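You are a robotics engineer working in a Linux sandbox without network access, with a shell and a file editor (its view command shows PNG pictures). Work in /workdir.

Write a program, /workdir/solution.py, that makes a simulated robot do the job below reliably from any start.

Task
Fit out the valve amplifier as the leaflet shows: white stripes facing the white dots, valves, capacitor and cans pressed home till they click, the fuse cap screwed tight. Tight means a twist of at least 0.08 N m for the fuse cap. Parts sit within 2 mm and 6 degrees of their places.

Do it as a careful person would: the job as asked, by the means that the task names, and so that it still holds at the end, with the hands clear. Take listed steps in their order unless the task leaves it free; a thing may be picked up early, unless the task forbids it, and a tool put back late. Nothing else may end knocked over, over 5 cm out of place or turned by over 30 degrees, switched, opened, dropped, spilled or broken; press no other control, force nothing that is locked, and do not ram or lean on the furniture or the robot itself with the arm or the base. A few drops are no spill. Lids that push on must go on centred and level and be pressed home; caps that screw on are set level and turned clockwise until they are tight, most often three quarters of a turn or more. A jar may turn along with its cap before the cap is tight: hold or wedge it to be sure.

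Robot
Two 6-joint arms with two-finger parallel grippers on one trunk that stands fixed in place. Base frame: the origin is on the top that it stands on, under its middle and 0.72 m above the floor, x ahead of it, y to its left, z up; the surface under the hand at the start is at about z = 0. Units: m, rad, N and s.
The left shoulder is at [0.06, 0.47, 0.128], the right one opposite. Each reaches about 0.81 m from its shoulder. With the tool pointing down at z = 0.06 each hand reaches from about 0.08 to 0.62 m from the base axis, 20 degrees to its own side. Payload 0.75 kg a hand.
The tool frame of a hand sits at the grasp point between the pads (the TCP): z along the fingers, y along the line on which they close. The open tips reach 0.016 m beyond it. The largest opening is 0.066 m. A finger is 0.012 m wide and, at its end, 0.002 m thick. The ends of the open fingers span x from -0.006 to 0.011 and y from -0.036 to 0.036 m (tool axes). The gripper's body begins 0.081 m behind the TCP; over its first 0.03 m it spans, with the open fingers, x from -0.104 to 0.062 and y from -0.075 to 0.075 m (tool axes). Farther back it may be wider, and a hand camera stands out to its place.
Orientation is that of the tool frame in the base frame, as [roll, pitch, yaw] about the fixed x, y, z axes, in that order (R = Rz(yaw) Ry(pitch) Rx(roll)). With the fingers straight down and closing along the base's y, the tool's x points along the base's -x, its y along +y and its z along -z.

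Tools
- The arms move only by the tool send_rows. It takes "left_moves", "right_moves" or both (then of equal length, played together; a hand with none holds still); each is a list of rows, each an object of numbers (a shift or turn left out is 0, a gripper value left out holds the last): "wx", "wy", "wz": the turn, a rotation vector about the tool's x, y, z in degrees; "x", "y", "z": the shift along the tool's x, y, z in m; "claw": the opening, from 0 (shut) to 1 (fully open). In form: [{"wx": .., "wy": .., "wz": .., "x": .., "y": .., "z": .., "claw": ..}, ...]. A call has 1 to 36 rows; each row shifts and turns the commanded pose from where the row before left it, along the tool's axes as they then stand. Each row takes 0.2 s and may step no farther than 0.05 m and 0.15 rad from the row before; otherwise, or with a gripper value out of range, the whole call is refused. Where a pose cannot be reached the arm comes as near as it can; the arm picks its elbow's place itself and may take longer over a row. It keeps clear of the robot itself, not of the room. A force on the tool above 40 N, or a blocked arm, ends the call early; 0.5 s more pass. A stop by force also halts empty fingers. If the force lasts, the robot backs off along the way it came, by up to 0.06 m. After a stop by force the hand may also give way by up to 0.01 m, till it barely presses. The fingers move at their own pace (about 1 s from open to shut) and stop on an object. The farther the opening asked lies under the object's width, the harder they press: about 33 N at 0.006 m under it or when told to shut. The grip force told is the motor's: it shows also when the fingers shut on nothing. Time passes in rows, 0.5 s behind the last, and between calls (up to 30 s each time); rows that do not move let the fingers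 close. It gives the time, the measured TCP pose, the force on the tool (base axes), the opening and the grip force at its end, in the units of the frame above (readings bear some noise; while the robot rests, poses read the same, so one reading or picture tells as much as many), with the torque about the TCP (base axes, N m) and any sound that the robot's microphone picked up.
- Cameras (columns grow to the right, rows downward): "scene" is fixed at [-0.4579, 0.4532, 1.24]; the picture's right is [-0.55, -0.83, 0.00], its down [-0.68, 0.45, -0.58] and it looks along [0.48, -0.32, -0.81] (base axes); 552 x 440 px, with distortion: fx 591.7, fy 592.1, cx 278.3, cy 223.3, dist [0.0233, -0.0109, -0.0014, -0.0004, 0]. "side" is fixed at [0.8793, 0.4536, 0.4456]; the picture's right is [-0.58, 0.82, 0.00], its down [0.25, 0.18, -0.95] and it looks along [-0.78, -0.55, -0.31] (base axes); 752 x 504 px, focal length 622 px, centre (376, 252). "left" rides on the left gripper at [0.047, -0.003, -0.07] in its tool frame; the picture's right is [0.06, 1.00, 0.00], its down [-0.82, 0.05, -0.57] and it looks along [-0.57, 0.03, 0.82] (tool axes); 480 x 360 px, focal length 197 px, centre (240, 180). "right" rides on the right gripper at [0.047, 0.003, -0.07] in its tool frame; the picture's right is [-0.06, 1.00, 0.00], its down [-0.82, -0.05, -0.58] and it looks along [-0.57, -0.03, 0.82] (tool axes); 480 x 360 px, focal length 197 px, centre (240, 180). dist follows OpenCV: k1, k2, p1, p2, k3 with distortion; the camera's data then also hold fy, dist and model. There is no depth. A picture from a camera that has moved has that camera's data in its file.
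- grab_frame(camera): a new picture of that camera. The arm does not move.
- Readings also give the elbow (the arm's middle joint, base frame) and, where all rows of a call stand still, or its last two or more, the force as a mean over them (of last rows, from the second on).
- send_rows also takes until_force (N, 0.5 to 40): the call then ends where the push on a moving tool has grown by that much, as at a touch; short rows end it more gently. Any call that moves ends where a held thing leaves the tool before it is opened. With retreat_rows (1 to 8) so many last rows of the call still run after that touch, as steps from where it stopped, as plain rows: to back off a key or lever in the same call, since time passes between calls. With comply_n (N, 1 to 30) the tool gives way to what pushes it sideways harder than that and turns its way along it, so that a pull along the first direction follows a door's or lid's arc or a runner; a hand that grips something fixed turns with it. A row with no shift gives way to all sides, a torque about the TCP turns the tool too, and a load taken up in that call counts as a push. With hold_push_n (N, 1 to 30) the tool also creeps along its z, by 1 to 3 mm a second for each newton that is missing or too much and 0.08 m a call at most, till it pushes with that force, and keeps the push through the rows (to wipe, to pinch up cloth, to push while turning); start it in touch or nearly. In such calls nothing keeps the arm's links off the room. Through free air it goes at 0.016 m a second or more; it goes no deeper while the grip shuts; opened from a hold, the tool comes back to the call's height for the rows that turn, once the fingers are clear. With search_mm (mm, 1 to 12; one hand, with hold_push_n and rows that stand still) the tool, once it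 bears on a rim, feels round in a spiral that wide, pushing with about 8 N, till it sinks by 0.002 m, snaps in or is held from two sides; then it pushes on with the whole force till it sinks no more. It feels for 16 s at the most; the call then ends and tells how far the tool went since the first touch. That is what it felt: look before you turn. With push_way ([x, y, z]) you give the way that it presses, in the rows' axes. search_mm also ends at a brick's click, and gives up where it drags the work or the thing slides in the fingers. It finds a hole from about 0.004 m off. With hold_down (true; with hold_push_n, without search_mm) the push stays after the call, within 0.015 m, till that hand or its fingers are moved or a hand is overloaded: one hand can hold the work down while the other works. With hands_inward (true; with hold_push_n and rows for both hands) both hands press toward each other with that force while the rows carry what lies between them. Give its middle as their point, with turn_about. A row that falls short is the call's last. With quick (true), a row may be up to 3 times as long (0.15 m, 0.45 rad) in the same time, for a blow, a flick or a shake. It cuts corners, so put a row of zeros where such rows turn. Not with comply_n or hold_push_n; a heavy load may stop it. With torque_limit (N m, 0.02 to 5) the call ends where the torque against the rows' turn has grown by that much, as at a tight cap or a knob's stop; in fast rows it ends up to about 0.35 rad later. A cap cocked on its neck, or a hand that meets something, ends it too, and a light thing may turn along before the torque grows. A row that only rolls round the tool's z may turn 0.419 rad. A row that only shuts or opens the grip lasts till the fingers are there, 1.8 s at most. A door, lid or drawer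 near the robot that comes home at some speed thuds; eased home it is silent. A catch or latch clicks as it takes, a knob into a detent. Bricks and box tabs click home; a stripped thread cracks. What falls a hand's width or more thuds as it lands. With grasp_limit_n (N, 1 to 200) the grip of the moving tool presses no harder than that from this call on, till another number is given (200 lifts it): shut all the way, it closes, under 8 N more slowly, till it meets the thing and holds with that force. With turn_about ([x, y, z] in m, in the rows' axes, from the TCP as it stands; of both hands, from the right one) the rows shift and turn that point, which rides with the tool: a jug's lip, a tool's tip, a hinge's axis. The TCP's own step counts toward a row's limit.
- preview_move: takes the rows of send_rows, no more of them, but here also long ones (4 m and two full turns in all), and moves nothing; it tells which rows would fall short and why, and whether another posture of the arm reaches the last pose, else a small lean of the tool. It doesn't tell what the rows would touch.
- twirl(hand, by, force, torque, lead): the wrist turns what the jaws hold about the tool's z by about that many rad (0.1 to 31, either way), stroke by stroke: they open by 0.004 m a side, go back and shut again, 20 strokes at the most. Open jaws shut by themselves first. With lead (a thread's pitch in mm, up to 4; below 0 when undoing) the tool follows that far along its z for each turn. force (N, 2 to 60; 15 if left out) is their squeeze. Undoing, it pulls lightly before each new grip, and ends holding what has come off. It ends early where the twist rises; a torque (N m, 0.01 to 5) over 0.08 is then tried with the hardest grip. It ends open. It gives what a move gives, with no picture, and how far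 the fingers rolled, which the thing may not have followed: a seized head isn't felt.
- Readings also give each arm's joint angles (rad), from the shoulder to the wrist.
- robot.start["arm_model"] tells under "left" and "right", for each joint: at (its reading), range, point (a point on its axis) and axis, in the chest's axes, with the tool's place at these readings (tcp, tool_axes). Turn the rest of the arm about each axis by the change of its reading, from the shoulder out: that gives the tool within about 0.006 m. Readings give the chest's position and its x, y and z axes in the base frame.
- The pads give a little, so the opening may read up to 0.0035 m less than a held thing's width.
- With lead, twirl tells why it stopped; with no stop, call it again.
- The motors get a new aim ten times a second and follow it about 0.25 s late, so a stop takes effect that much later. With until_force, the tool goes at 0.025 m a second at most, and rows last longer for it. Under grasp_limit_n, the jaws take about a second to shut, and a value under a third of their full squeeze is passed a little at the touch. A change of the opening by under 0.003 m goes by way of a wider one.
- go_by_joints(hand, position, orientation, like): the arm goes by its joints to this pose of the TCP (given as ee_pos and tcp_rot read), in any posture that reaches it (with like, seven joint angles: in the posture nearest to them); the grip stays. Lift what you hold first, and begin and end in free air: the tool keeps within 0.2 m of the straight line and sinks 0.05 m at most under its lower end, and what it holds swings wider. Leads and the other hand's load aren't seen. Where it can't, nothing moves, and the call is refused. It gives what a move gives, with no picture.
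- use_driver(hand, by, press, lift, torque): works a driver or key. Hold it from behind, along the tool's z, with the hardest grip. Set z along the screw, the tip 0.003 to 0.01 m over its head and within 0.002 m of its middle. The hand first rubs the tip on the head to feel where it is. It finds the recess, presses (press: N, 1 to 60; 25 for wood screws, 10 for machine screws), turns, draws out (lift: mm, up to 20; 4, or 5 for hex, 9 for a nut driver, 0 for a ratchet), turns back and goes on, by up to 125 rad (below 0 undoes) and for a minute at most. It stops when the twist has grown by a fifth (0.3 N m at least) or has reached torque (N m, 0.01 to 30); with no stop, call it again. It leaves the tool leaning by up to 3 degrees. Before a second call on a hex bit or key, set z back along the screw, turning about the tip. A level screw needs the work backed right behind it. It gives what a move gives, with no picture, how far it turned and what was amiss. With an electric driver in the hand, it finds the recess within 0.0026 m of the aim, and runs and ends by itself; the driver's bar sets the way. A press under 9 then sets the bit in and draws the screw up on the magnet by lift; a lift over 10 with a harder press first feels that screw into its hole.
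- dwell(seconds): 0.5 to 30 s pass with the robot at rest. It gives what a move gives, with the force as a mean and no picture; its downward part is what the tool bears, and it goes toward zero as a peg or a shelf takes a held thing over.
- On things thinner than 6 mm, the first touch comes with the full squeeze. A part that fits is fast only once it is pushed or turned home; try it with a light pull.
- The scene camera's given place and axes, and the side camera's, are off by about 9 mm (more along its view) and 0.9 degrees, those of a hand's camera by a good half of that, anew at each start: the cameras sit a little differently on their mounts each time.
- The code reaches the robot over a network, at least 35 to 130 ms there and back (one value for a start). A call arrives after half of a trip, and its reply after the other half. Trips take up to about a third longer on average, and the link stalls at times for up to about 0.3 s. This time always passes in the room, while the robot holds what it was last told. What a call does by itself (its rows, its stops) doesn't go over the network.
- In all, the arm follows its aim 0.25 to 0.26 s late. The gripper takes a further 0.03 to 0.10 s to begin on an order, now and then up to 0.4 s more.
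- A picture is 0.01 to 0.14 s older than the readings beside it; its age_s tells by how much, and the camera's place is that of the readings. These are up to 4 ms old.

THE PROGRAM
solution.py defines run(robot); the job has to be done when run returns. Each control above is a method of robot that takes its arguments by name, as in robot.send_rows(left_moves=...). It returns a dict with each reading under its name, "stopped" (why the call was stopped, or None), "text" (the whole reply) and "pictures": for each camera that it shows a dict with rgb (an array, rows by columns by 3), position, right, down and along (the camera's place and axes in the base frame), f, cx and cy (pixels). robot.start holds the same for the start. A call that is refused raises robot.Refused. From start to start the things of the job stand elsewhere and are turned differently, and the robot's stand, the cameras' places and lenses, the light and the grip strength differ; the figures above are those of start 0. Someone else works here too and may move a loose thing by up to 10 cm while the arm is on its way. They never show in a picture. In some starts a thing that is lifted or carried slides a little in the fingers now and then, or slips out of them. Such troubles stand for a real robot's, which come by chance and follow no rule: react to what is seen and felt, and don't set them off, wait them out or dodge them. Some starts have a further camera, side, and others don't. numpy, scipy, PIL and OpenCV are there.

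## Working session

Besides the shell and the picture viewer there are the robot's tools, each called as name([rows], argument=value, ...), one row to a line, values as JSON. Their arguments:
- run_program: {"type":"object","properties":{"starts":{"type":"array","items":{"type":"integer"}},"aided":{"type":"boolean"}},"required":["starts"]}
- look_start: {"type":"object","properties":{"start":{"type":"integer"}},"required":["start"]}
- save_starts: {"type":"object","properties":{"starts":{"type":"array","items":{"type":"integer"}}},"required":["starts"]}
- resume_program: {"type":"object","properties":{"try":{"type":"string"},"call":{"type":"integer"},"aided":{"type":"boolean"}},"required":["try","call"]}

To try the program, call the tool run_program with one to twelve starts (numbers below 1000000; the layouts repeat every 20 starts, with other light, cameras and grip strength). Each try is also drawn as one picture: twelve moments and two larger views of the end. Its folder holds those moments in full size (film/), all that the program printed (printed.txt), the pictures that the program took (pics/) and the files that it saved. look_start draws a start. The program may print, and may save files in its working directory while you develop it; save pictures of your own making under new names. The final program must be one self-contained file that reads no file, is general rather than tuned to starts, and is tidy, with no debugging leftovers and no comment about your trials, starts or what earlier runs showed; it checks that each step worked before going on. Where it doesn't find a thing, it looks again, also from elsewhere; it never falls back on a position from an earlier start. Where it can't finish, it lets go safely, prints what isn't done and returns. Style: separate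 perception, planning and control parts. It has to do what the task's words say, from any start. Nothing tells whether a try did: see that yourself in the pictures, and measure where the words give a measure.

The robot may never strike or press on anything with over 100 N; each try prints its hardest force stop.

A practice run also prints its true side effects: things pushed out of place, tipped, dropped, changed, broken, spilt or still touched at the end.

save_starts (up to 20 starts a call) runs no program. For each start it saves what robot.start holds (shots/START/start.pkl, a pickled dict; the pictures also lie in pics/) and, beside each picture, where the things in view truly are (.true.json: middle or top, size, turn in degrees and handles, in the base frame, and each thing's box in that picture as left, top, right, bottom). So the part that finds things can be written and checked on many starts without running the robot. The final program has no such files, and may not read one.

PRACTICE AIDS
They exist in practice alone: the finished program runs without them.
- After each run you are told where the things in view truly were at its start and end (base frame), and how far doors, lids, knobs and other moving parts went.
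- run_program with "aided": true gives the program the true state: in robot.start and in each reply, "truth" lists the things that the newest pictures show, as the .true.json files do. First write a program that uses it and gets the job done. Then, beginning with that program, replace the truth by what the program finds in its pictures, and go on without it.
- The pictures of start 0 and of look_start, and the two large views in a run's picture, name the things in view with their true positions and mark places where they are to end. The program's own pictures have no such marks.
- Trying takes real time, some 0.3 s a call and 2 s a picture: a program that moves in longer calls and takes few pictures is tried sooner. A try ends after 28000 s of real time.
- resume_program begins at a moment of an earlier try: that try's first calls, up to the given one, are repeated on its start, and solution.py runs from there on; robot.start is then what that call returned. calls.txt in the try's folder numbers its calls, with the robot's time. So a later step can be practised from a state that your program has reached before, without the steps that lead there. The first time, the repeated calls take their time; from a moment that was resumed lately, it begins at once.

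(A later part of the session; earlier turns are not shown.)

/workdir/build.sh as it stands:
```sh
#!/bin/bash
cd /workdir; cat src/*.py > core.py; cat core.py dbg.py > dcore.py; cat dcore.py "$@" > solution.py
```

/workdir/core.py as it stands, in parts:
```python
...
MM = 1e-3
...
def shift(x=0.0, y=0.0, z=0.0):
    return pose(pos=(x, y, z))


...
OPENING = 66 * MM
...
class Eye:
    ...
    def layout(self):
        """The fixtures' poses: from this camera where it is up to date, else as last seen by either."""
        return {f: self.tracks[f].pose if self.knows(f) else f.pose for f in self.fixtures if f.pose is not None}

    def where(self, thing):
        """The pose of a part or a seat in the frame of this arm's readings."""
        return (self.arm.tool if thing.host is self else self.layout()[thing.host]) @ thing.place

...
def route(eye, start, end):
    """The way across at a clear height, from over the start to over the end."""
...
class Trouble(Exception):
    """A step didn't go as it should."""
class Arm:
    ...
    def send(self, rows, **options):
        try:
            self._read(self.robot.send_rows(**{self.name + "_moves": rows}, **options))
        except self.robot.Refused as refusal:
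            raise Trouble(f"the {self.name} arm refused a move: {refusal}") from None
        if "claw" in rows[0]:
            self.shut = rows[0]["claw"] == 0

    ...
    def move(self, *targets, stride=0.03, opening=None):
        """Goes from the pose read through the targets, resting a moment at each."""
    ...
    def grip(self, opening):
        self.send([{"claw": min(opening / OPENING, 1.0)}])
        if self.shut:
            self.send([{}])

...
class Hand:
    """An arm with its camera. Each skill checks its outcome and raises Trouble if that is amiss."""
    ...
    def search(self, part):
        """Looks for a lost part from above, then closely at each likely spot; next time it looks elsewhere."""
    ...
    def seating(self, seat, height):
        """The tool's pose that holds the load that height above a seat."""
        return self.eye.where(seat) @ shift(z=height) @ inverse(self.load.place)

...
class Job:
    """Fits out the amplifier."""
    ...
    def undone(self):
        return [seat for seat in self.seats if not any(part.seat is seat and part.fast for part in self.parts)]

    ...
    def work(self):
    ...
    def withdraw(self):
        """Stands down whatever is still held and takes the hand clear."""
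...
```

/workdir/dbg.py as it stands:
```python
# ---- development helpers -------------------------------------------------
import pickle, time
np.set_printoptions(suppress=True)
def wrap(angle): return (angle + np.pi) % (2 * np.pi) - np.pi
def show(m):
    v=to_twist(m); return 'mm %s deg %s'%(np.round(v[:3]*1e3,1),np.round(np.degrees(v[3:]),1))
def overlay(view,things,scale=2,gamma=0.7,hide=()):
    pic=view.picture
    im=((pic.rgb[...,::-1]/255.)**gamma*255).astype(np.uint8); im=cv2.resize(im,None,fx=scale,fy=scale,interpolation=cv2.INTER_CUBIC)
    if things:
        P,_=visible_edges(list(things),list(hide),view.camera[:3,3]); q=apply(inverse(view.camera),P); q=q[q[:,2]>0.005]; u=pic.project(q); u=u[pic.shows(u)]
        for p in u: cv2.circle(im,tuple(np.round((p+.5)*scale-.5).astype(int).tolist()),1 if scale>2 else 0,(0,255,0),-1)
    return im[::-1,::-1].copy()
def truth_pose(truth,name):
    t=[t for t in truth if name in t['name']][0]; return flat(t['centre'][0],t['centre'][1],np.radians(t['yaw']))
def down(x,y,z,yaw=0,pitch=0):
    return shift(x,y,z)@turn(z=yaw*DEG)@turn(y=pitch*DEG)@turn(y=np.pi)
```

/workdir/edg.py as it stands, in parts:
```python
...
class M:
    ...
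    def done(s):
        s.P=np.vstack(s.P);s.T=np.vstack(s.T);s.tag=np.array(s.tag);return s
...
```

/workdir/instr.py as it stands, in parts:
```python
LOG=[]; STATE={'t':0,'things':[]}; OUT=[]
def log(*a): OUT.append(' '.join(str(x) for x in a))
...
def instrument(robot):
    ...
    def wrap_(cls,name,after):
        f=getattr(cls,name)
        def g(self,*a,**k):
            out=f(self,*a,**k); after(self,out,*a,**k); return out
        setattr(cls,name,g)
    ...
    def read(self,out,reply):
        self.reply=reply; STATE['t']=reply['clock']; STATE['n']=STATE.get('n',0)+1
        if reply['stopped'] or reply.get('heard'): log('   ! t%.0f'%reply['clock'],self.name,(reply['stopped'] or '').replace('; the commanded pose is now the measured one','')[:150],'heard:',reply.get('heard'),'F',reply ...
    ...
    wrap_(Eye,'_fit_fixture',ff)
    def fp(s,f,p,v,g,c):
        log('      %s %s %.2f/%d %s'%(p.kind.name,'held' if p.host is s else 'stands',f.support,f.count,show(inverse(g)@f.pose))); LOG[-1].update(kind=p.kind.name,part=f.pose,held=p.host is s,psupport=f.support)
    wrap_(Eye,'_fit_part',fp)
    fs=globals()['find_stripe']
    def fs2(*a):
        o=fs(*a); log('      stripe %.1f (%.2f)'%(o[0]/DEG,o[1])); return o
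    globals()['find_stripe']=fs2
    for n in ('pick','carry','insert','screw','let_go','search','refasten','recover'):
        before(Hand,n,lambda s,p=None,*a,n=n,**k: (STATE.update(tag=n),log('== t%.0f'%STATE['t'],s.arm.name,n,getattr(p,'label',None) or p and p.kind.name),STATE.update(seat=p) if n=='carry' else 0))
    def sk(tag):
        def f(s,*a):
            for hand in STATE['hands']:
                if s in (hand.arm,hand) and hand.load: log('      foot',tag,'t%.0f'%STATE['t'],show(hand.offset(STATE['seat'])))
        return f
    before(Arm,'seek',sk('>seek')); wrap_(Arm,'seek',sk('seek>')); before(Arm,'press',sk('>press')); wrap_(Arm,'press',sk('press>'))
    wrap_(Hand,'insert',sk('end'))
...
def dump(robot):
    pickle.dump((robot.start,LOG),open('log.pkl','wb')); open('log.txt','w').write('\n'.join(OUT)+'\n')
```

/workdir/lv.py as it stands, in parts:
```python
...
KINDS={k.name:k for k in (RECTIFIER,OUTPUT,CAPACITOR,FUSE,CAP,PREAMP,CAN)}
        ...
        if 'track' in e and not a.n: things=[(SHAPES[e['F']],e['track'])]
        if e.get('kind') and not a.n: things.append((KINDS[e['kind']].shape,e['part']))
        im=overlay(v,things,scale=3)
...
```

```bash
cd /workdir && python3 - <<'E'
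s=open('instr.py').read()
s=s.replace("for n in ('pick','carry','insert','screw','let_go','search','refasten','recover'):","""def sp(s,o,p,v,ext):
        log('  [%d] spot %s ext %.0f'%(STATE['k'],p.kind.name,ext*1e3))
        for g in o[:4]: log('        sighting ev %.0f sup %.2f'%(g.evidence,g.support),np.round(g.middle,3),g.host.name,'fallen' if g.fallen else 'upright',np.round((s.layout()[g.host]@g.place)[:3,2],2))
        LOG[-1].update(spot=p.kind.name,extent=ext,last=s.where(p),layout={f.name:w for f,w in s.layout().items()},host=p.host.name,standing=[(q.kind.name,q.host.name,q.place) for q in STATE['job'].parts if not q.lost and isinstance(q.host,Fixture)])
        if o: LOG[-1].update(kind=p.kind.name,part=s.layout()[o[0].host]@o[0].place,fallen=o[0].fallen)
    wrap_(Eye,'spot',sp)
    for n in ('pick','carry','insert','screw','let_go','search','refasten','recover','gather','lay_back','offer','accept','back_off'):""")
s=s.replace("LOG[-1].update(kind=p.kind.name,part=f.pose,held","LOG[-1].update(fallen=p.fallen,kind=p.kind.name,part=f.pose,held")
open('instr.py','w').write(s)
s=open('lv.py').read()
s=s.replace("KINDS[e['kind']].shape,e['part']","KINDS[e['kind']].side_shape if e.get('fallen') else KINDS[e['kind']].shape,e['part']")
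open('lv.py','w').write(s)
E
cat > inj4.py <<'E'
def run(robot):
    instrument(robot)
    try:
        job=Job(robot); job.PATIENCE=5; rng=np.random.default_rng(int(abs(robot.start['left_ee_pos'][0])*1e4)+SEED)
        seats={s.label:s for s in job.seats}; done=set()
        ca=Hand.carry
        def carry(s,seat):
            if seat.kind.name not in done:
                done.add(seat.kind.name); p=s.load
                a,b=route(s.eye,s.arm.tool,s.seating(seat,0.04))[:2]
                u=max(rng.uniform(-0.5,0.9),0); b=shift(*(b-a)[:3,3]*u)@a
                s.arm.move(a,b); log('INJECT',p.kind.name,np.round(s.eye.where(p)[:3,3],3))
                s.arm.send([{'claw':(p.kind.width+6*MM)/OPENING}]); s.arm.move(shift(z=0.03)@s.arm.tool); s.arm.grip(0)
                raise Trouble('slipped')
            return ca(s,seat)
        Hand.carry=carry
        for n in WHICH:
            job.seats=[seats[n]]; job.work(); print(n,'undone' if job.undone() else 'ok','t%.0f'%STATE['t'])
            if job.active.load: job.withdraw()
        job.withdraw()
    finally:
        robot.grab_frame(camera='scene'); dump(robot)
E
cat > w.py <<'E'
SEED=0; WHICH=['rectifier','middle output valve']
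E
./build.sh instr.py w.py inj4.py
```

```text
(no output)
```

run_program(starts=[1,4], aided=true)

```text
start 1: the program ran to its end; ended at 277 s after 120 calls; force stops 0; side effects: none; picture: runs/031_start1/film.png
truly, at the start (base frame, m): amplifier chassis middle [0.193, 0.006, 0.058], turned -81.0 degrees; ceramic fuse middle [0.186, 0.253, 0.025], turned -93.0 degrees; rectifier valve middle [0.325, 0.326, 0.059], turned -53.0 degrees; output valve middle [0.321, 0.246, 0.056], turned -148.0 degrees; output valve middle [0.258, 0.33, 0.056], turned -68.0 degrees; smoothing capacitor middle [0.254, 0.25, 0.038], turned -93.0 degrees; fuse cap middle [0.19, 0.333, 0.022], turned -93.0 degrees; preamp valve middle [0.196, -0.24, 0.037], turned -93.0 degrees; preamp valve middle [0.262, -0.244, 0.037], turned -93.0 degrees; preamp valve middle [0.328, -0.247, 0.037], turned -93.0 degrees; screening can middle [0.192, -0.308, 0.041], turned -93.0 degrees; screening can middle [0.258, -0.312, 0.041], turned -93.0 degrees; screening can middle [0.324, -0.315, 0.041], turned -93.0 degrees; large valve board middle [0.256, 0.29, 0.012], turned -93.0 degrees; small valve board middle [0.26, -0.278, 0.009], turned -93.0 degrees; amplifier leaflet middle [0.499, -0.418, 0.133], turned -85.0 degrees
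truly, at the end (base frame, m): amplifier chassis middle [0.193, 0.006, 0.058], turned -81.0 degrees; ceramic fuse middle [0.184, 0.254, 0.025], turned -92.0 degrees; rectifier valve middle [0.224, 0.068, 0.106], turned -81.0 degrees; output valve middle [0.277, 0.147, 0.016], turned -153.0 degrees; output valve middle [0.256, 0.331, 0.056], turned -68.0 degrees; smoothing capacitor middle [0.253, 0.251, 0.038], turned -92.0 degrees; fuse cap middle [0.188, 0.334, 0.022], turned -92.0 degrees; preamp valve middle [0.196, -0.24, 0.037], turned -93.0 degrees; preamp valve middle [0.262, -0.244, 0.037], turned -93.0 degrees; preamp valve middle [0.328, -0.247, 0.037], turned -93.0 degrees; screening can middle [0.192, -0.308, 0.041], turned -93.0 degrees; screening can middle [0.258, -0.312, 0.041], turned -93.0 degrees; screening can middle [0.324, -0.315, 0.041], turned -93.0 degrees; large valve board middle [0.254, 0.291, 0.012], turned -92.0 degrees; small valve board middle [0.26, -0.278, 0.009], turned -93.0 degrees; amplifier leaflet middle [0.499, -0.418, 0.133], turned -85.0 degrees
Setback: slipped.
rectifier ok t203
Setback: slipped.
Setback: the output valve lies where the hand has no room.
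Setback: the output valve lies where the hand has no room.
Setback: the output valve lies where the hand has no room.
Setback: the output valve lies where the hand has no room.
middle output valve undone t274

start 4: the program ran to its end; ended at 477 s after 242 calls; force stops 0; side effects: none; picture: runs/031_start4/film.png
truly, at the start (base frame, m): amplifier chassis middle [0.241, -0.053, 0.058], turned -101.0 degrees; ceramic fuse middle [0.246, 0.207, 0.025], turned -95.0 degrees; rectifier valve middle [0.388, 0.274, 0.059], turned -55.0 degrees; output valve middle [0.381, 0.194, 0.056], turned -150.0 degrees; output valve middle [0.321, 0.28, 0.056], turned -70.0 degrees; smoothing capacitor middle [0.313, 0.201, 0.038], turned -95.0 degrees; fuse cap middle [0.253, 0.286, 0.022], turned -95.0 degrees; preamp valve middle [0.252, -0.284, 0.037], turned -91.0 degrees; preamp valve middle [0.318, -0.285, 0.037], turned -91.0 degrees; preamp valve middle [0.384, -0.286, 0.037], turned -91.0 degrees; screening can middle [0.251, -0.352, 0.041], turned -91.0 degrees; screening can middle [0.317, -0.353, 0.041], turned -91.0 degrees; screening can middle [0.383, -0.354, 0.041], turned -91.0 degrees; small valve board middle [0.318, -0.319, 0.009], turned -91.0 degrees; large valve board middle [0.317, 0.24, 0.012], turned -95.0 degrees; amplifier leaflet middle [0.569, -0.421, 0.133], turned -95.0 degrees
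truly, at the end (base frame, m): amplifier chassis middle [0.241, -0.053, 0.058], turned -101.0 degrees; ceramic fuse middle [0.244, 0.207, 0.025], turned -95.0 degrees; rectifier valve middle [0.291, -0.006, 0.106], turned -102.0 degrees; output valve middle [0.28, -0.061, 0.103], turned -101.0 degrees; output valve middle [0.319, 0.28, 0.056], turned -70.0 degrees; smoothing capacitor middle [0.312, 0.201, 0.038], turned -95.0 degrees; fuse cap middle [0.252, 0.286, 0.022], turned -95.0 degrees; preamp valve middle [0.252, -0.284, 0.037], turned -91.0 degrees; preamp valve middle [0.318, -0.285, 0.037], turned -91.0 degrees; preamp valve middle [0.384, -0.286, 0.037], turned -91.0 degrees; screening can middle [0.251, -0.352, 0.041], turned -91.0 degrees; screening can middle [0.317, -0.353, 0.041], turned -91.0 degrees; screening can middle [0.383, -0.354, 0.041], turned -91.0 degrees; small valve board middle [0.318, -0.319, 0.009], turned -91.0 degrees; large valve board middle [0.315, 0.241, 0.012], turned -95.0 degrees; amplifier leaflet middle [0.569, -0.421, 0.133], turned -95.0 degrees
Setback: slipped.
rectifier ok t260
Setback: slipped.
middle output valve ok t472
```

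```bash
cd /workdir && grep -v "step\|foot" runs/031_start4/log.txt | cut -c1-170 | sed -n 1,230p
```

```text
calib 0.94 mm [-1.3 -1.3  8.6] deg [0.1 0.4 0.7]
  [3] t17 chassis 0.80/936 mm [ 1.   4.4 -4.4] deg [ 3.  -0.6  0.3]
  [3] t17 chassis 0.48/869 mm [ 1.3  0.7 -4.4] deg [ 2.9 -1.3  0.4]
  [3] t17 chassis 0.49/830 mm [ 1.6  4.3 -4.6] deg [3.3 0.1 0.2]
  [3] t17 chassis 0.38/694 mm [-2.6  3.5 -3.1] deg [ 3.4  1.6 -0.1]
  [4] t31 small board 0.82/666 mm [ 1.2 -1.8 -2. ] deg [-1.  -0.9 -0.7]
  [4] t31 small board 0.52/684 mm [ 1.9 -0.1 -2.4] deg [-0.9 -1.  -0.7]
  [4] t31 small board 0.46/670 mm [ 0.4  0.1 -0.7] deg [-1.  -1.  -0.6]
  [4] t31 small board 0.40/724 mm [ 2.1  2.5 -2.3] deg [-0.2 -0.8 -0.3]
calib 0.93 mm [ 0.2 -0.8  2.1] deg [0.3 0.3 0.2]
  [8] t61 chassis 0.83/870 mm [ 1.6 -0.4 -4.8] deg [0.6 1.6 0.3]
  [8] t61 chassis 0.49/819 mm [ 0.1 -0.1 -6.1] deg [0.5 1.6 0.2]
  [8] t61 chassis 0.48/890 mm [-1.3  2.  -4.3] deg [0.4 1.4 0.3]
  [8] t61 chassis 0.25/663 mm [  5.4   4.  -25.7] deg [3.2 1.6 1.8]
  [9] t76 large board 0.78/728 mm [ 0.1 -0.9  0. ] deg [-0.7 -0.  -0.1]
  [9] t76 large board 0.35/504 mm [1.2 0.6 2.4] deg [ 0.2 -0.7  1.2]
  [9] t76 large board 0.27/732 mm [ 0.9  3.6 -0.4] deg [-1.2 -0.4 -2.7]
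  [9] t76 large board 0.26/706 mm [ 0.6 -2.1  1.1] deg [-1.8  0.2 -0.2]
== t76 left pick rectifier
  [10] t93 large board 0.76/444 mm [-0.6 -0.9 -0. ] deg [-0.1  0.2 -0. ]
      rectifier stands 0.79/100 mm [0.  0.3 0. ] deg [ 0. -0. -0.]
      stripe 38.7 (0.33)
  [11] t100 large board 0.71/277 mm [-0.3 -0.6  0.4] deg [-0.4 -0.1 -0.1]
      rectifier stands 0.61/100 mm [-0.2  0.   0. ] deg [-0.  0. -0.]
        T rectifier valve [0.388, 0.274, 0.11] yaw -55.0 tilt 0 (51 mm)
      rectifier held 0.73/99 mm [-0.  -0.5  0.3] deg [ 0.  -0.1 -0. ]
      rectifier held 0.73/99 mm [-0.1 -0.5 12.6] deg [ 0.  -0.1 -0. ]
      stripe 1.3 (0.68)
INJECT rectifier [0.389 0.275 0.119]
TROUBLE t122 slipped
== t122 left recover None
== t124 left search rectifier
        T rectifier valve [0.387, 0.276, 0.059] yaw -55.0 tilt 0 (51 mm)
  [13] t127 large board 0.69/681 mm [0.1 0.8 0. ] deg [ 0.4 -0.   0.7]
  [13] spot rectifier ext 130
        sighting ev 19 sup 0.97 [0.388 0.277 0.058] large board upright [-0.  0.  1.]
        sighting ev 18 sup 0.92 [0.389 0.277 0.058] large board upright [-0.  0.  1.]
  [14] t150 large board 0.61/280 mm [-0.6 -0.5 -0. ] deg [-0.  -0.  -0.1]
  [14] spot rectifier ext 15
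        sighting ev 9 sup 0.61 [0.388 0.277 0.058] large board upright [0. 0. 1.]
== t150 left pick rectifier
  [15] t156 large board 0.82/418 mm [0.2 0.3 0.3] deg [0.  0.  0.1]
      rectifier stands 0.80/100 mm [0. 0. 0.] deg [-0. -0. -0.]
      stripe 37.9 (0.33)
  [16] t163 large board 0.68/279 mm [-0.1 -0.6 -0.2] deg [-0.3  0.1 -0.3]
      rectifier stands 0.52/100 mm [-0.1 -0.1  0. ] deg [-0.  0. -0.]
        T rectifier valve [0.386, 0.275, 0.109] yaw -56.0 tilt 0 (50 mm)
      rectifier held 0.76/100 mm [ 0.2 -0.5  1.6] deg [-0.1 -0.3  0. ]
      stripe 1.9 (0.72)
== t178 left carry waiting rectifier
        T rectifier valve [0.137, 0.021, 0.173] yaw -101.0 tilt 1 (361 mm)
  [18] t182 chassis 0.72/210 mm [0.5 6.1 4.4] deg [1.9 0.  0.3]
      rectifier held 0.75/100 mm [ 0.3  0.1 -0.4] deg [-0.  -0.2  0. ]
      rectifier held 0.70/100 mm [ 0.2  0.3 10.5] deg [-0.4  0.2  0. ]
      stripe -0.7 (0.41)
== t182 left insert waiting rectifier
        T rectifier valve [0.134, 0.018, 0.06] yaw -100.0 tilt 1 (113 mm)
  [19] t188 chassis 0.75/338 mm [ 0.8  1.3 -0.3] deg [-0.3 -0.2 -0.5]
      rectifier held 0.73/100 mm [-0.1 -0.   0.3] deg [ 0.1  0.1 -0. ]
      rectifier held 0.73/100 mm [ 0.1  0.  12.6] deg [ 0.1  0.  -0. ]
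      stripe 0.2 (0.61)
        T rectifier valve [0.137, 0.018, 0.049] yaw -101.0 tilt 0 (11 mm)
  [20] t198 chassis 0.74/345 mm [-0.1  0.  -0. ] deg [-0.  -0.  -0.1]
      rectifier held 0.70/100 mm [-0.2 -0.2 -0.4] deg [-0.4  0.7  0. ]
      rectifier held 0.66/100 mm [ 0.  -0.4 12.2] deg [-0.6  0.6  0. ]
      stripe -0.6 (0.57)
== t198 left let_go rectifier
== t208 right pick rectifier
  [21] t212 chassis 0.70/675 mm [-6.9  1.4  0.8] deg [0.1 2.1 0.8]
      rectifier stands 0.60/99 mm [0.5 0.2 0. ] deg [-0. -0. -0.]
      stripe -0.1 (0.36)
  [22] t218 chassis 0.74/567 mm [-0.3 -0.1  0. ] deg [-0.1  0.   0.3]
      rectifier stands 0.66/100 mm [0. 0. 0.] deg [-0.  0. -0.]
        T rectifier valve [0.137, 0.017, 0.097] yaw -101.0 tilt 1 (48 mm)
      rectifier held 0.74/99 mm [ 0.3 -0.3 -0.3] deg [-0.2 -0.2  0. ]
      rectifier held 0.73/99 mm [ 0.3 -0.3 11.9] deg [-0.2 -0.2  0. ]
      stripe 1.1 (0.47)
== t233 right carry rectifier
        T rectifier valve [0.222, 0.007, 0.153] yaw -101.0 tilt 2 (102 mm)
  [24] t236 chassis 0.76/549 mm [1.9 0.4 0.4] deg [ 0.1 -0.2 -0.6]
      rectifier held 0.76/99 mm [ 0.  -0.1 -0. ] deg [-0. -0.  0.]
      stripe -0.0 (0.41)
== t240 right insert rectifier
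        T rectifier valve [0.292, -0.005, 0.13] yaw -101.0 tilt 0 (75 mm)
  [25] t242 chassis 0.80/337 mm [0.9 0.5 0.9] deg [ 0.2 -0.2 -0. ]
      rectifier held 0.76/99 mm [ 0. -0.  0.] deg [-0. -0.  0.]
      stripe 0.1 (0.48)
   ! t254 right  heard: snap F [0.9, 2.7, 13.9] Tz 0.02 w 37.7 p [0.2921, -0.0026, 0.1303]
        T rectifier valve [0.291, -0.006, 0.106] yaw -102.0 tilt 0 (24 mm)
  [26] t254 chassis 0.78/300 mm [ 0.1  0.1 -0.3] deg [-0.   0.   0.3]
      rectifier held 0.77/99 mm [ 0.1 -0.4  0.1] deg [-0.4 -0.1  0. ]
      stripe -0.0 (0.51)
== t254 right let_go rectifier
== t263 left pick output valve
  [27] t266 large board 0.82/424 mm [-0.7 -0.9  1.2] deg [-1.1  0.4  0.2]
      output valve stands 0.72/102 mm [-0.1 -0.3  0. ] deg [-0.  0. -0.]
      stripe -54.9 (0.23)
  [28] t273 large board 0.77/284 mm [-0.6  0.4 -0. ] deg [-0.  -0.2 -0.3]
      output valve stands 0.65/97 mm [-0.2  0.1  0. ] deg [ 0. -0.  0.]
        T output valve [0.38, 0.195, 0.108] yaw -150.0 tilt 1 (52 mm)
      output valve held 0.76/94 mm [0.2 0.3 0.8] deg [ 0.8 -0.2 -0. ]
      stripe -0.4 (0.58)
INJECT output valve [0.382 0.196 0.133]
TROUBLE t294 slipped
== t294 left recover None
== t296 left search output valve
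        T output valve [0.369, 0.122, 0.016] yaw -85.0 tilt 92 (118 mm)
  [30] t300 large board 0.81/575 mm [ 0.7  0.3 -0.6] deg [0.1 0.2 0.4]
  [30] spot output valve ext 130
        sighting ev 71 sup 0.76 [0.372 0.123 0.015] large board fallen [-0.99 -0.1  -0.08]
        sighting ev 37 sup 0.56 [0.34  0.119 0.015] chassis fallen [0.99 0.11 0.08]
        sighting ev 23 sup 0.50 [0.359 0.122 0.015] large board fallen [ 0.1  -0.99 -0.01]
        sighting ev 17 sup 0.53 [0.392 0.125 0.045] large board upright [-0. -0.  1.]
  [31] t326 large board 0.83/349 mm [-1.6 -0.1  0.7] deg [ 0.1  0.2 -0.2]
  [31] spot output valve ext 15
        sighting ev 49 sup 0.65 [0.37  0.124 0.016] large board fallen [-0.99 -0.1  -0.04]
        sighting ev 31 sup 0.56 [0.348 0.122 0.015] large board fallen [ 0.99  0.09 -0.05]
== t326 left gather output valve
  [32] t337 large board 0.75/408 mm [ 0.2  1.1 -0.2] deg [-0.3 -0.2 -0.1]
      output valve stands 0.74/147 mm [ 1.9 -0.1  0.8] deg [-0.3  1.8 -0. ]
  [33] t342 large board 0.67/229 mm [-0.2  0.3 -0.7] deg [ 0.3 -0.9 -0.3]
      output valve stands 0.58/137 mm [ 0.7 -0.   0.9] deg [-0. -1.  0.]
        T output valve [0.365, 0.123, 0.062] yaw -83.0 tilt 91 (46 mm)
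      output valve held 0.62/113 mm [-0.6  0.3  1. ] deg [-0.   0.5  0.1]
      output valve held 0.62/114 mm [-11.8   0.3   0.5] deg [-0.   0.3  0.2]
== t357 left offer None
        T output valve [0.263, -0.027, 0.242] yaw 24.0 tilt 46 (256 mm)
      output valve held 0.61/115 mm [ 2.  -0.   0.2] deg [-0.  -4.   0.1]
      output valve held 0.61/115 mm [-9.1 -0.  -0.3] deg [-0.  -4.2  0.1]
== t363 right accept output valve
      output valve stands 0.72/92 mm [1.8 0.5 5.3] deg [ 0.4  1.2 -0. ]
      output valve stands 0.74/93 mm [-1.  -0.4 -1. ] deg [-0.1  0.1 -0. ]
      output valve stands 0.70/97 mm [-1.   0.1 -1.5] deg [-0.3  0.1 -0. ]
== t378 left back_off None
== t386 right carry waiting output valve
        T output valve [0.236, -0.025, 0.22] yaw -21.0 tilt 1 (35 mm)
  [39] t388 chassis 0.80/752 mm [-0.8 -0.7 -0.7] deg [ 0.1 -0.  -0.8]
      output valve held 0.78/93 mm [ 0.  -1.3  0.5] deg [-0.4 -0.  -0. ]
      stripe -43.5 (0.08)
== t388 right insert waiting output valve
        T output valve [0.235, -0.025, 0.109] yaw -22.0 tilt 1 (111 mm)
  [40] t394 chassis 0.78/524 mm [-0.2  1.4  0.4] deg [0.1 0.2 0.9]
      output valve held 0.74/93 mm [ 0.2 -0.1  0.1] deg [-0.  -0.1 -0. ]
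      output valve held 0.74/93 mm [ 0.2 -0.1 11.5] deg [-0.  -0.1 -0. ]
      stripe -5.6 (0.03)
        T output valve [0.237, -0.024, 0.102] yaw -22.0 tilt 1 (7 mm)
  [41] t407 chassis 0.77/474 mm [0.1 0.1 0. ] deg [0.1 0.  0.1]
      output valve held 0.78/92 mm [ 0. -0.  0.] deg [ 0.  -0.1 -0. ]
      stripe -42.0 (0.05)
== t407 right let_go output valve
== t413 right pick output valve
  [42] t415 chassis 0.75/896 mm [-0.1 -1.2 -0.3] deg [-0.3  0.1 -0.4]
      output valve stands 0.74/102 mm [ 0.  -0.2  0. ] deg [-0. -0. -0.]
      stripe -5.0 (0.03)
  [43] t420 chassis 0.80/744 mm [-0.2 -0.6 -0.5] deg [-0.2  0.  -0.2]
      output valve stands 0.76/100 mm [0.2 0.1 0. ] deg [-0.  0.  0.]
      stripe -41.9 (0.02)
  [44] t427 chassis 0.78/694 mm [0.  1.8 0.4] deg [ 0.3 -0.   0.4]
      output valve stands 0.81/100 mm [-0.2 -0.1  0. ] deg [-0. -0.  0.]
      stripe 78.8 (0.18)
  [45] t434 chassis 0.68/557 mm [ 0.3 -0.1  0.4] deg [-0.3 -0.1  0.4]
      output valve stands 0.66/97 mm [-0. -0.  0.] deg [ 0. -0.  0.]
        T output valve [0.238, -0.025, 0.147] yaw -22.0 tilt 1 (45 mm)
      output valve held 0.65/92 mm [0.1 0.1 0.3] deg [ 0.8 -0.   0. ]
      output valve held 0.65/92 mm [ 0.   0.  11.4] deg [ 0.6 -0.1  0. ]
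      stripe -1.0 (0.48)
== t447 right carry middle output valve
        T output valve [0.213, -0.047, 0.165] yaw -100.0 tilt 1 (38 mm)
  [47] t452 chassis 0.75/572 mm [-0.2 -0.1 -0.3] deg [ 0.1  0.  -0.4]
      output valve held 0.72/91 mm [-0.1 -0.2  0.2] deg [-0.1  0.1 -0. ]
      output valve held 0.72/91 mm [-0.1 -0.  11.6] deg [-0.1  0.1 -0. ]
      stripe 0.2 (0.40)
== t457 right insert middle output valve
        T output valve [0.281, -0.059, 0.123] yaw -110.0 tilt 1 (81 mm)
  [48] t458 chassis 0.78/355 mm [ 1.8 -0.   0.3] deg [ 0.  -0.5  0.2]
      output valve held 0.79/90 mm [ 0.2 -0.1 -0.3] deg [-0.  -0.1  0. ]
      stripe -8.3 (0.49)
   ! t467 right  heard: snap F [0.1, 0.7, 4.8] Tz 0.03 w 27.8 p [0.2815, -0.0575, 0.1305]
        T output valve [0.28, -0.061, 0.103] yaw -101.0 tilt 0 (20 mm)
  [49] t467 chassis 0.74/325 mm [0.2 0.1 0.1] deg [-0.   0.   0.1]
      output valve held 0.76/90 mm [-0.1  0.6 -0.1] deg [ 0.5 -0.   0. ]
      stripe 0.1 (0.47)
== t467 right let_go output valve
== t472 right recover None
```

View /workdir/runs/031_start4/film.png

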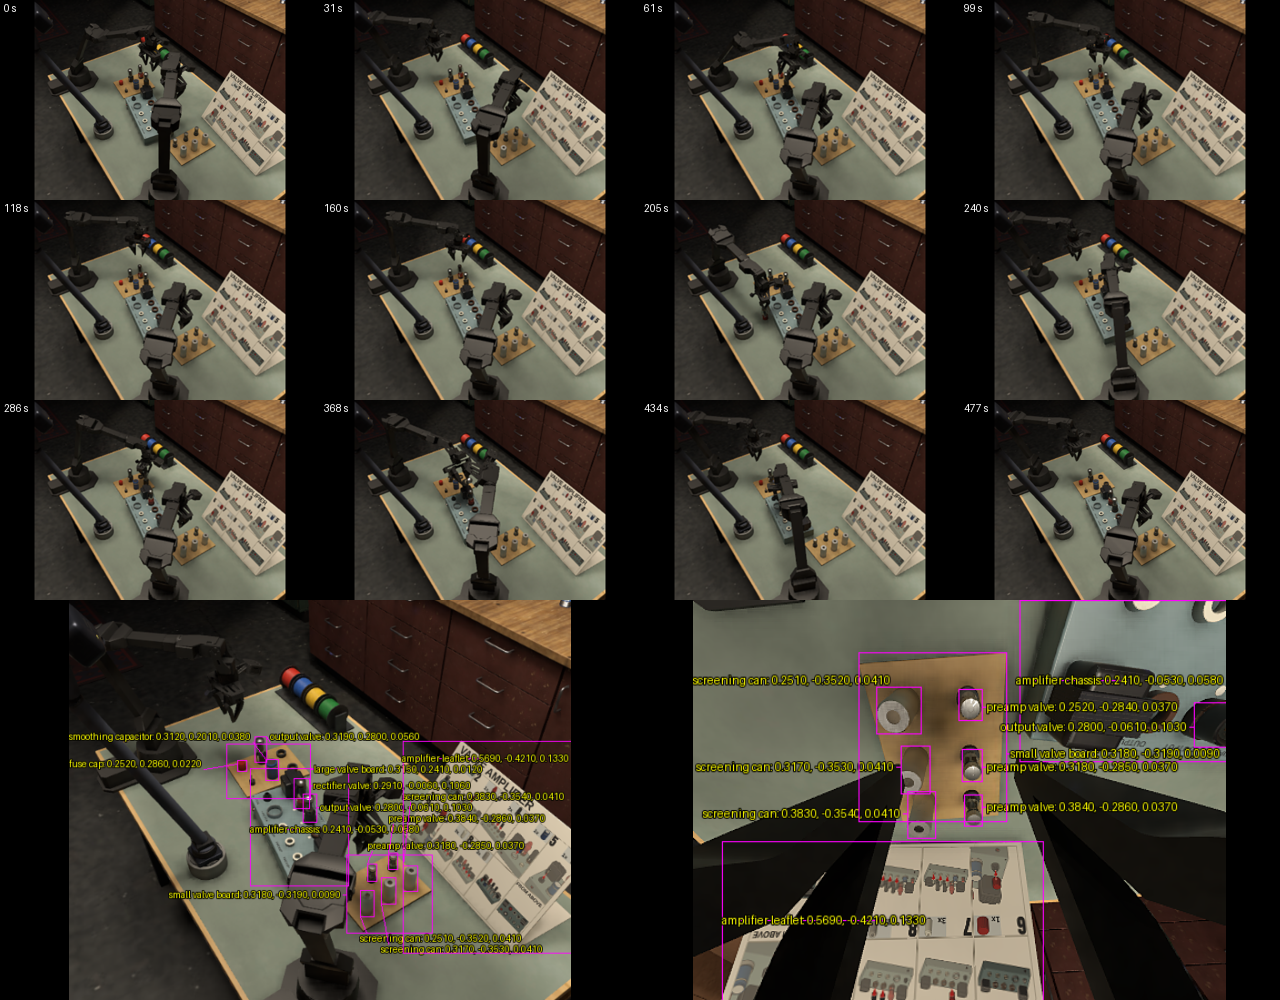

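```bash
cd /workdir && grep -v "step\|foot" runs/031_start1/log.txt | cut -c1-170 | sed -n '/INJECT/,$p' | grep -n "INJECT\|spot\|sighting\|==\|TROUBLE\| T " | head -60; python3 lv.py 031_start1 24 25 26 -c 3 2>&1 | tail -1
```

```text
1:INJECT rectifier [0.316 0.297 0.137]
3:TROUBLE t118 slipped
4:== t118 left recover None
5:== t120 left search rectifier
6:        T rectifier valve [0.314, 0.296, 0.058] yaw -53.0 tilt 0 (61 mm)
8:  [13] spot rectifier ext 130
9:        sighting ev 24 sup 0.75 [0.315 0.296 0.057] large board upright [-0. -0.  1.]
10:        sighting ev 13 sup 0.49 [0.324 0.291 0.028] large board fallen [ 0.17  0.98 -0.02]
11:        sighting ev 12 sup 0.54 [0.321 0.317 0.057] large board upright [-0. -0.  1.]
12:        sighting ev 11 sup 0.50 [0.327 0.261 0.028] large board fallen [0.   1.   0.01]
14:  [14] spot rectifier ext 15
15:        sighting ev 32 sup 0.73 [0.315 0.296 0.058] large board upright [-0.  0.  1.]
16:        sighting ev 17 sup 0.50 [0.327 0.288 0.029] large board fallen [ 0.39  0.92 -0.03]
17:== t151 left pick rectifier
23:        T rectifier valve [0.313, 0.296, 0.108] yaw -54.0 tilt 0 (50 mm)
26:== t177 left carry rectifier
27:        T rectifier valve [0.152, 0.057, 0.185] yaw -81.0 tilt 1 (298 mm)
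31:== t185 left insert rectifier
32:        T rectifier valve [0.225, 0.068, 0.125] yaw -81.0 tilt 0 (95 mm)
37:        T rectifier valve [0.224, 0.068, 0.106] yaw -81.0 tilt 0 (19 mm)
41:== t198 left let_go rectifier
42:== t203 left pick output valve
51:        T output valve [0.321, 0.248, 0.105] yaw -145.0 tilt 1 (49 mm)
54:INJECT output valve [0.317 0.232 0.181]
56:TROUBLE t236 slipped
57:== t236 left recover None
58:== t238 left search output valve
59:        T output valve [0.277, 0.147, 0.016] yaw -153.0 tilt 92 (142 mm)
61:  [25] spot output valve ext 130
62:        sighting ev 48 sup 0.62 [0.279 0.146 0.016] chassis fallen [ 0.42 -0.91 -0.03]
63:        sighting ev 24 sup 0.50 [0.273 0.159 0.016] chassis fallen [-0.29  0.95 -0.11]
64:        sighting ev 23 sup 0.58 [0.259 0.126 0.017] chassis fallen [-0.9  -0.43 -0.  ]
65:        sighting ev 19 sup 0.46 [0.29  0.121 0.013] chassis fallen [-0.41  0.9   0.13]
67:  [26] spot output valve ext 15
68:        sighting ev 44 sup 0.60 [0.279 0.146 0.018] chassis fallen [ 0.4  -0.92 -0.05]
69:== t267 left gather output valve
70:TROUBLE t267 the output valve lies where the hand has no room
71:== t267 left recover None
72:== t274 left gather output valve
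73:TROUBLE t274 the output valve lies where the hand has no room
74:== t274 left recover None
75:== t274 left gather output valve
76:TROUBLE t274 the output valve lies where the hand has no room
77:== t274 left recover None
78:== t274 left gather output valve
79:TROUBLE t274 the output valve lies where the hand has no room
80:== t274 left recover None
```

View /workdir/v/a.png

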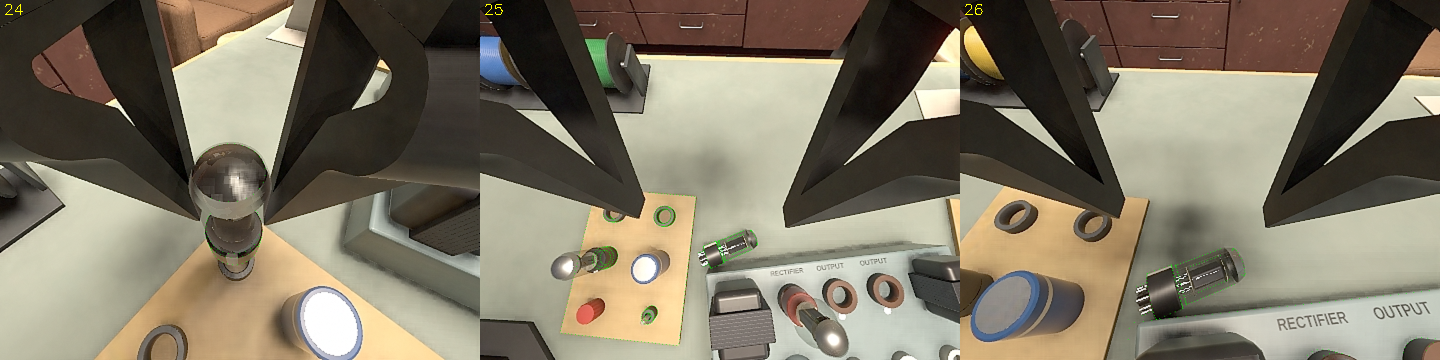

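```bash
cd /workdir && cat > w.py <<'E'
SEED=1; WHICH=['capacitor','fuse','fuse cap','left preamp valve','left can']
E
./build.sh instr.py w.py inj4.py
cat > ij.py <<'E'
import sys,re
for run in sys.argv[1:]:
    print('#####',run); on=False
    for l in open(f'runs/{run}/log.txt'):
        l=l.rstrip()
        if l.startswith('INJECT'): on=True
        if on and re.search(r'== .* (carry (?!waiting))',l): on=False; print(l)
        if l.startswith('TROUBLE') or on and (re.search('INJECT|spot|sighting|^==| T |   ! ',l) or '-v' in sys.argv) and not re.search('recover|let_go|insert|back_off',l): print(l[:150])
E
```

```text
(no output)
```

run_program(starts=[2,7,10], aided=true)

```text
start 2: the program ran to its end; ended at 808 s after 421 calls; force stops 3, the hardest at 53 N; side effects: va pre0 broken; picture: runs/032_start2/film.png
truly, at the start (base frame, m): amplifier chassis middle [0.242, -0.094, 0.058], turned -96.0 degrees; ceramic fuse middle [0.183, 0.137, 0.025], turned -90.0 degrees; rectifier valve middle [0.32, 0.216, 0.059], turned -50.0 degrees; output valve middle [0.319, 0.136, 0.056], turned -145.0 degrees; output valve middle [0.252, 0.216, 0.056], turned -65.0 degrees; smoothing capacitor middle [0.251, 0.136, 0.038], turned -90.0 degrees; fuse cap middle [0.184, 0.217, 0.022], turned -90.0 degrees; preamp valve middle [0.196, -0.343, 0.037], turned -86.0 degrees; preamp valve middle [0.261, -0.338, 0.037], turned -86.0 degrees; preamp valve middle [0.327, -0.333, 0.037], turned -86.0 degrees; screening can middle [0.201, -0.411, 0.041], turned -86.0 degrees; screening can middle [0.266, -0.406, 0.041], turned -86.0 degrees; screening can middle [0.332, -0.401, 0.041], turned -86.0 degrees; amplifier leaflet middle [0.509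, -0.442, 0.133], turned -85.0 degrees; small valve board middle [0.264, -0.372, 0.009], turned -86.0 degrees; tall diffuser block middle [0.316, 0.536, -0.123], turned -86.0 degrees
truly, at the end (base frame, m): amplifier chassis middle [0.242, -0.094, 0.058], turned -96.0 degrees; ceramic fuse middle [0.182, 0.136, 0.025], turned -62.0 degrees; rectifier valve middle [0.319, 0.216, 0.059], turned -50.0 degrees; output valve middle [0.319, 0.136, 0.056], turned -145.0 degrees; output valve middle [0.251, 0.216, 0.056], turned -65.0 degrees; smoothing capacitor middle [0.211, -0.026, 0.085], turned 38.0 degrees; fuse cap middle [0.218, 0.036, 0.08], turned -94.0 degrees; preamp valve middle [4.115, 10.8, -60.708], turned 124.0 degrees; preamp valve middle [0.26, -0.339, 0.037], turned -85.0 degrees; preamp valve middle [0.326, -0.333, 0.037], turned -85.0 degrees; screening can middle [0.204, -0.089, 0.088], turned -87.0 degrees; screening can middle [0.266, -0.407, 0.041], turned -85.0 degrees; screening can middle [0.332, -0.401, 0.041], turned -85.0 degrees; small valve board middle [0.263, -0.373, 0.009], turned -85.0 degrees; large valve board middle [0.251, 0.176, 0.012], turned -90.0 degrees; amplifier leaflet middle [0.509, -0.442, 0.133], turned -85.0 degrees
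Setback: slipped.
capacitor ok t260
Setback: slipped.
Setback: stopped in row 3 (left hand): the force on the tool passed its limit at 53 N (the readings are from after the stop); the commanded pose is now the measured one.
Setback: stopped in row 3 (left hand): the force on the tool passed its limit at 44 N (the readings are from after the stop); the commanded pose is now the measured one.
Setback: stopped in row 3 (left hand): the force on the tool passed its limit at 49 N (the readings are from after the stop); the commanded pose is now the measured one.
Setback: the fuse isn't where it was.
fuse undone t345
Setback: slipped.
fuse cap ok t551
Setback: slipped.
Setback: the preamp valve lies where the hand has no room.
Setback: the preamp valve lies where the hand has no room.
Setback: the preamp valve lies where the hand has no room.
Setback: the preamp valve lies where the hand has no room.
left preamp valve undone t609
Setback: slipped.
left can ok t803

start 7: the program ran to its end; ended at 963 s after 363 calls; force stops 0; side effects: va capacitor is still touched; picture: runs/032_start7/film.png
truly, at the start (base frame, m): amplifier chassis middle [0.176, -0.003, 0.058], turned -82.0 degrees; ceramic fuse middle [0.193, 0.242, 0.025], turned -92.0 degrees; rectifier valve middle [0.333, 0.316, 0.059], turned -52.0 degrees; output valve middle [0.329, 0.236, 0.056], turned -147.0 degrees; output valve middle [0.265, 0.319, 0.056], turned -67.0 degrees; smoothing capacitor middle [0.261, 0.239, 0.038], turned -92.0 degrees; fuse cap middle [0.197, 0.322, 0.022], turned -92.0 degrees; preamp valve middle [0.205, -0.24, 0.037], turned -91.0 degrees; preamp valve middle [0.271, -0.241, 0.037], turned -91.0 degrees; preamp valve middle [0.337,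 -0.243, 0.037], turned -91.0 degrees; screening can middle [0.203, -0.308, 0.041], turned -91.0 degrees; screening can middle [0.269, -0.309, 0.041], turned -91.0 degrees; screening can middle [0.335, -0.31, 0.041], turned -91.0 degrees; small valve board middle [0.27, -0.275, 0.009], turned -91.0 degrees; large valve board middle [0.263, 0.279, 0.012], turned -92.0 degrees; amplifier leaflet middle [0.53, -0.437, 0.133], turned -89.0 degrees
truly, at the end (base frame, m): amplifier chassis middle [0.176, -0.003, 0.058], turned -82.0 degrees; ceramic fuse middle [0.174, 0.201, 0.012], turned -25.0 degrees; rectifier valve middle [0.333, 0.316, 0.059], turned -53.0 degrees; output valve middle [0.329, 0.236, 0.056], turned -148.0 degrees; output valve middle [0.265, 0.319, 0.056], turned -68.0 degrees; smoothing capacitor middle [0.045, -0.042, 0.017], turned 141.0 degrees; fuse cap middle [0.121, 0.116, 0.08], turned -77.0 degrees; preamp valve middle [0.191, -0.031, 0.067], turned -163.0 degrees; preamp valve middle [0.27, -0.241, 0.037], turned -91.0 degrees; preamp valve middle [0.336, -0.242, 0.037], turned -91.0 degrees; screening can middle [0.139, -0.009, 0.088], turned -82.0 degrees; screening can middle [0.269, -0.309, 0.041], turned -91.0 degrees; screening can middle [0.335, -0.31, 0.041], turned -91.0 degrees; small valve board middle [0.27, -0.275, 0.009], turned -91.0 degrees; large valve board middle [0.263, 0.279, 0.012], turned -93.0 degrees; amplifier leaflet middle [0.53, -0.437, 0.133], turned -89.0 degrees
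Setback: slipped.
Setback: the capacitor can't be found.
Setback: the capacitor isn't where it was.
Setback: the capacitor can't be found.
Setback: the capacitor isn't in the fingers.
capacitor undone t539
Setback: slipped.
Setback: the fuse lies where the hand has no room.
Setback: the fuse lies where the hand has no room.
Setback: the fuse lies where the hand has no room.
Setback: the fuse lies where the hand has no room.
fuse undone t591
Setback: slipped.
fuse cap ok t795
Setback: slipped.
Setback: the preamp valve lies where the hand has no room.
Setback: the preamp valve lies where the hand has no room.
Setback: the preamp valve lies where the hand has no room.
Setback: the preamp valve lies where the hand has no room.
left preamp valve undone t853
Setback: slipped.
left can ok t957

start 10: the program ran to its end; ended at 1182 s after 468 calls; force stops 0; side effects: va can0 on the floor; picture: runs/032_start10/film.png
truly, at the start (base frame, m): amplifier chassis middle [0.234, -0.059, 0.058], turned -95.0 degrees; ceramic fuse middle [0.179, 0.222, 0.025], turned -106.0 degrees; rectifier valve middle [0.332, 0.261, 0.059], turned -66.0 degrees; output valve middle [0.31, 0.184, 0.056], turned -161.0 degrees; output valve middle [0.267, 0.28, 0.056], turned -81.0 degrees; smoothing capacitor middle [0.245, 0.203, 0.038], turned -106.0 degrees; fuse cap middle [0.202, 0.299, 0.022], turned -106.0 degrees; preamp valve middle [0.194, -0.286, 0.037], turned -90.0 degrees; preamp valve middle [0.26, -0.286, 0.037], turned -90.0 degrees; preamp valve middle [0.326, -0.286, 0.037], turned -90.0 degrees; screening can middle [0.194, -0.354, 0.041], turned -90.0 degrees; screening can middle [0.26, -0.354, 0.041], turned -90.0 degrees; screening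 can middle [0.326, -0.354, 0.041], turned -90.0 degrees; large valve board middle [0.256, 0.241, 0.012], turned -106.0 degrees; small valve board middle [0.26, -0.32, 0.009], turned -90.0 degrees; amplifier leaflet middle [0.501, -0.387, 0.133], turned -92.0 degrees
truly, at the end (base frame, m): amplifier chassis middle [0.234, -0.059, 0.058], turned -95.0 degrees; ceramic fuse middle [0.171, 0.211, 0.022], turned 34.0 degrees; rectifier valve middle [0.332, 0.261, 0.059], turned -67.0 degrees; output valve middle [0.309, 0.184, 0.056], turned -162.0 degrees; output valve middle [0.267, 0.28, 0.056], turned -82.0 degrees; smoothing capacitor middle [0.203, 0.008, 0.086], turned 55.0 degrees; fuse cap middle [0.208, 0.07, 0.08], turned -94.0 degrees; preamp valve middle [0.196, -0.056, 0.086], turned -96.0 degrees; preamp valve middle [0.26, -0.286, 0.037], turned -90.0 degrees; preamp valve middle [0.325, -0.286, 0.037], turned -90.0 degrees; screening can middle [0.064, -0.02, -0.704], turned -78.0 degrees; screening can middle [0.26, -0.354, 0.041], turned -90.0 degrees; screening can middle [0.326, -0.354, 0.041], turned -90.0 degrees; large valve board middle [0.256, 0.242, 0.012], turned -107.0 degrees; small valve board middle [0.26, -0.32, 0.009], turned -90.0 degrees; amplifier leaflet middle [0.501, -0.387, 0.133], turned -92.0 degrees
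Setback: slipped.
capacitor ok t400
Setback: slipped.
Setback: the fuse isn't where it was.
Setback: the fuse lies where the hand has no room.
Setback: the fuse lies where the hand has no room.
Setback: the fuse lies where the hand has no room.
fuse undone t496
Setback: slipped.
fuse cap ok t718
Setback: slipped.
left preamp valve ok t812
Setback: slipped.
Setback: the can can't be found.
Setback: the small board isn't where it was.
Setback: the small board isn't where it was.
Setback: the small board can't be found.
left can undone t1169
```

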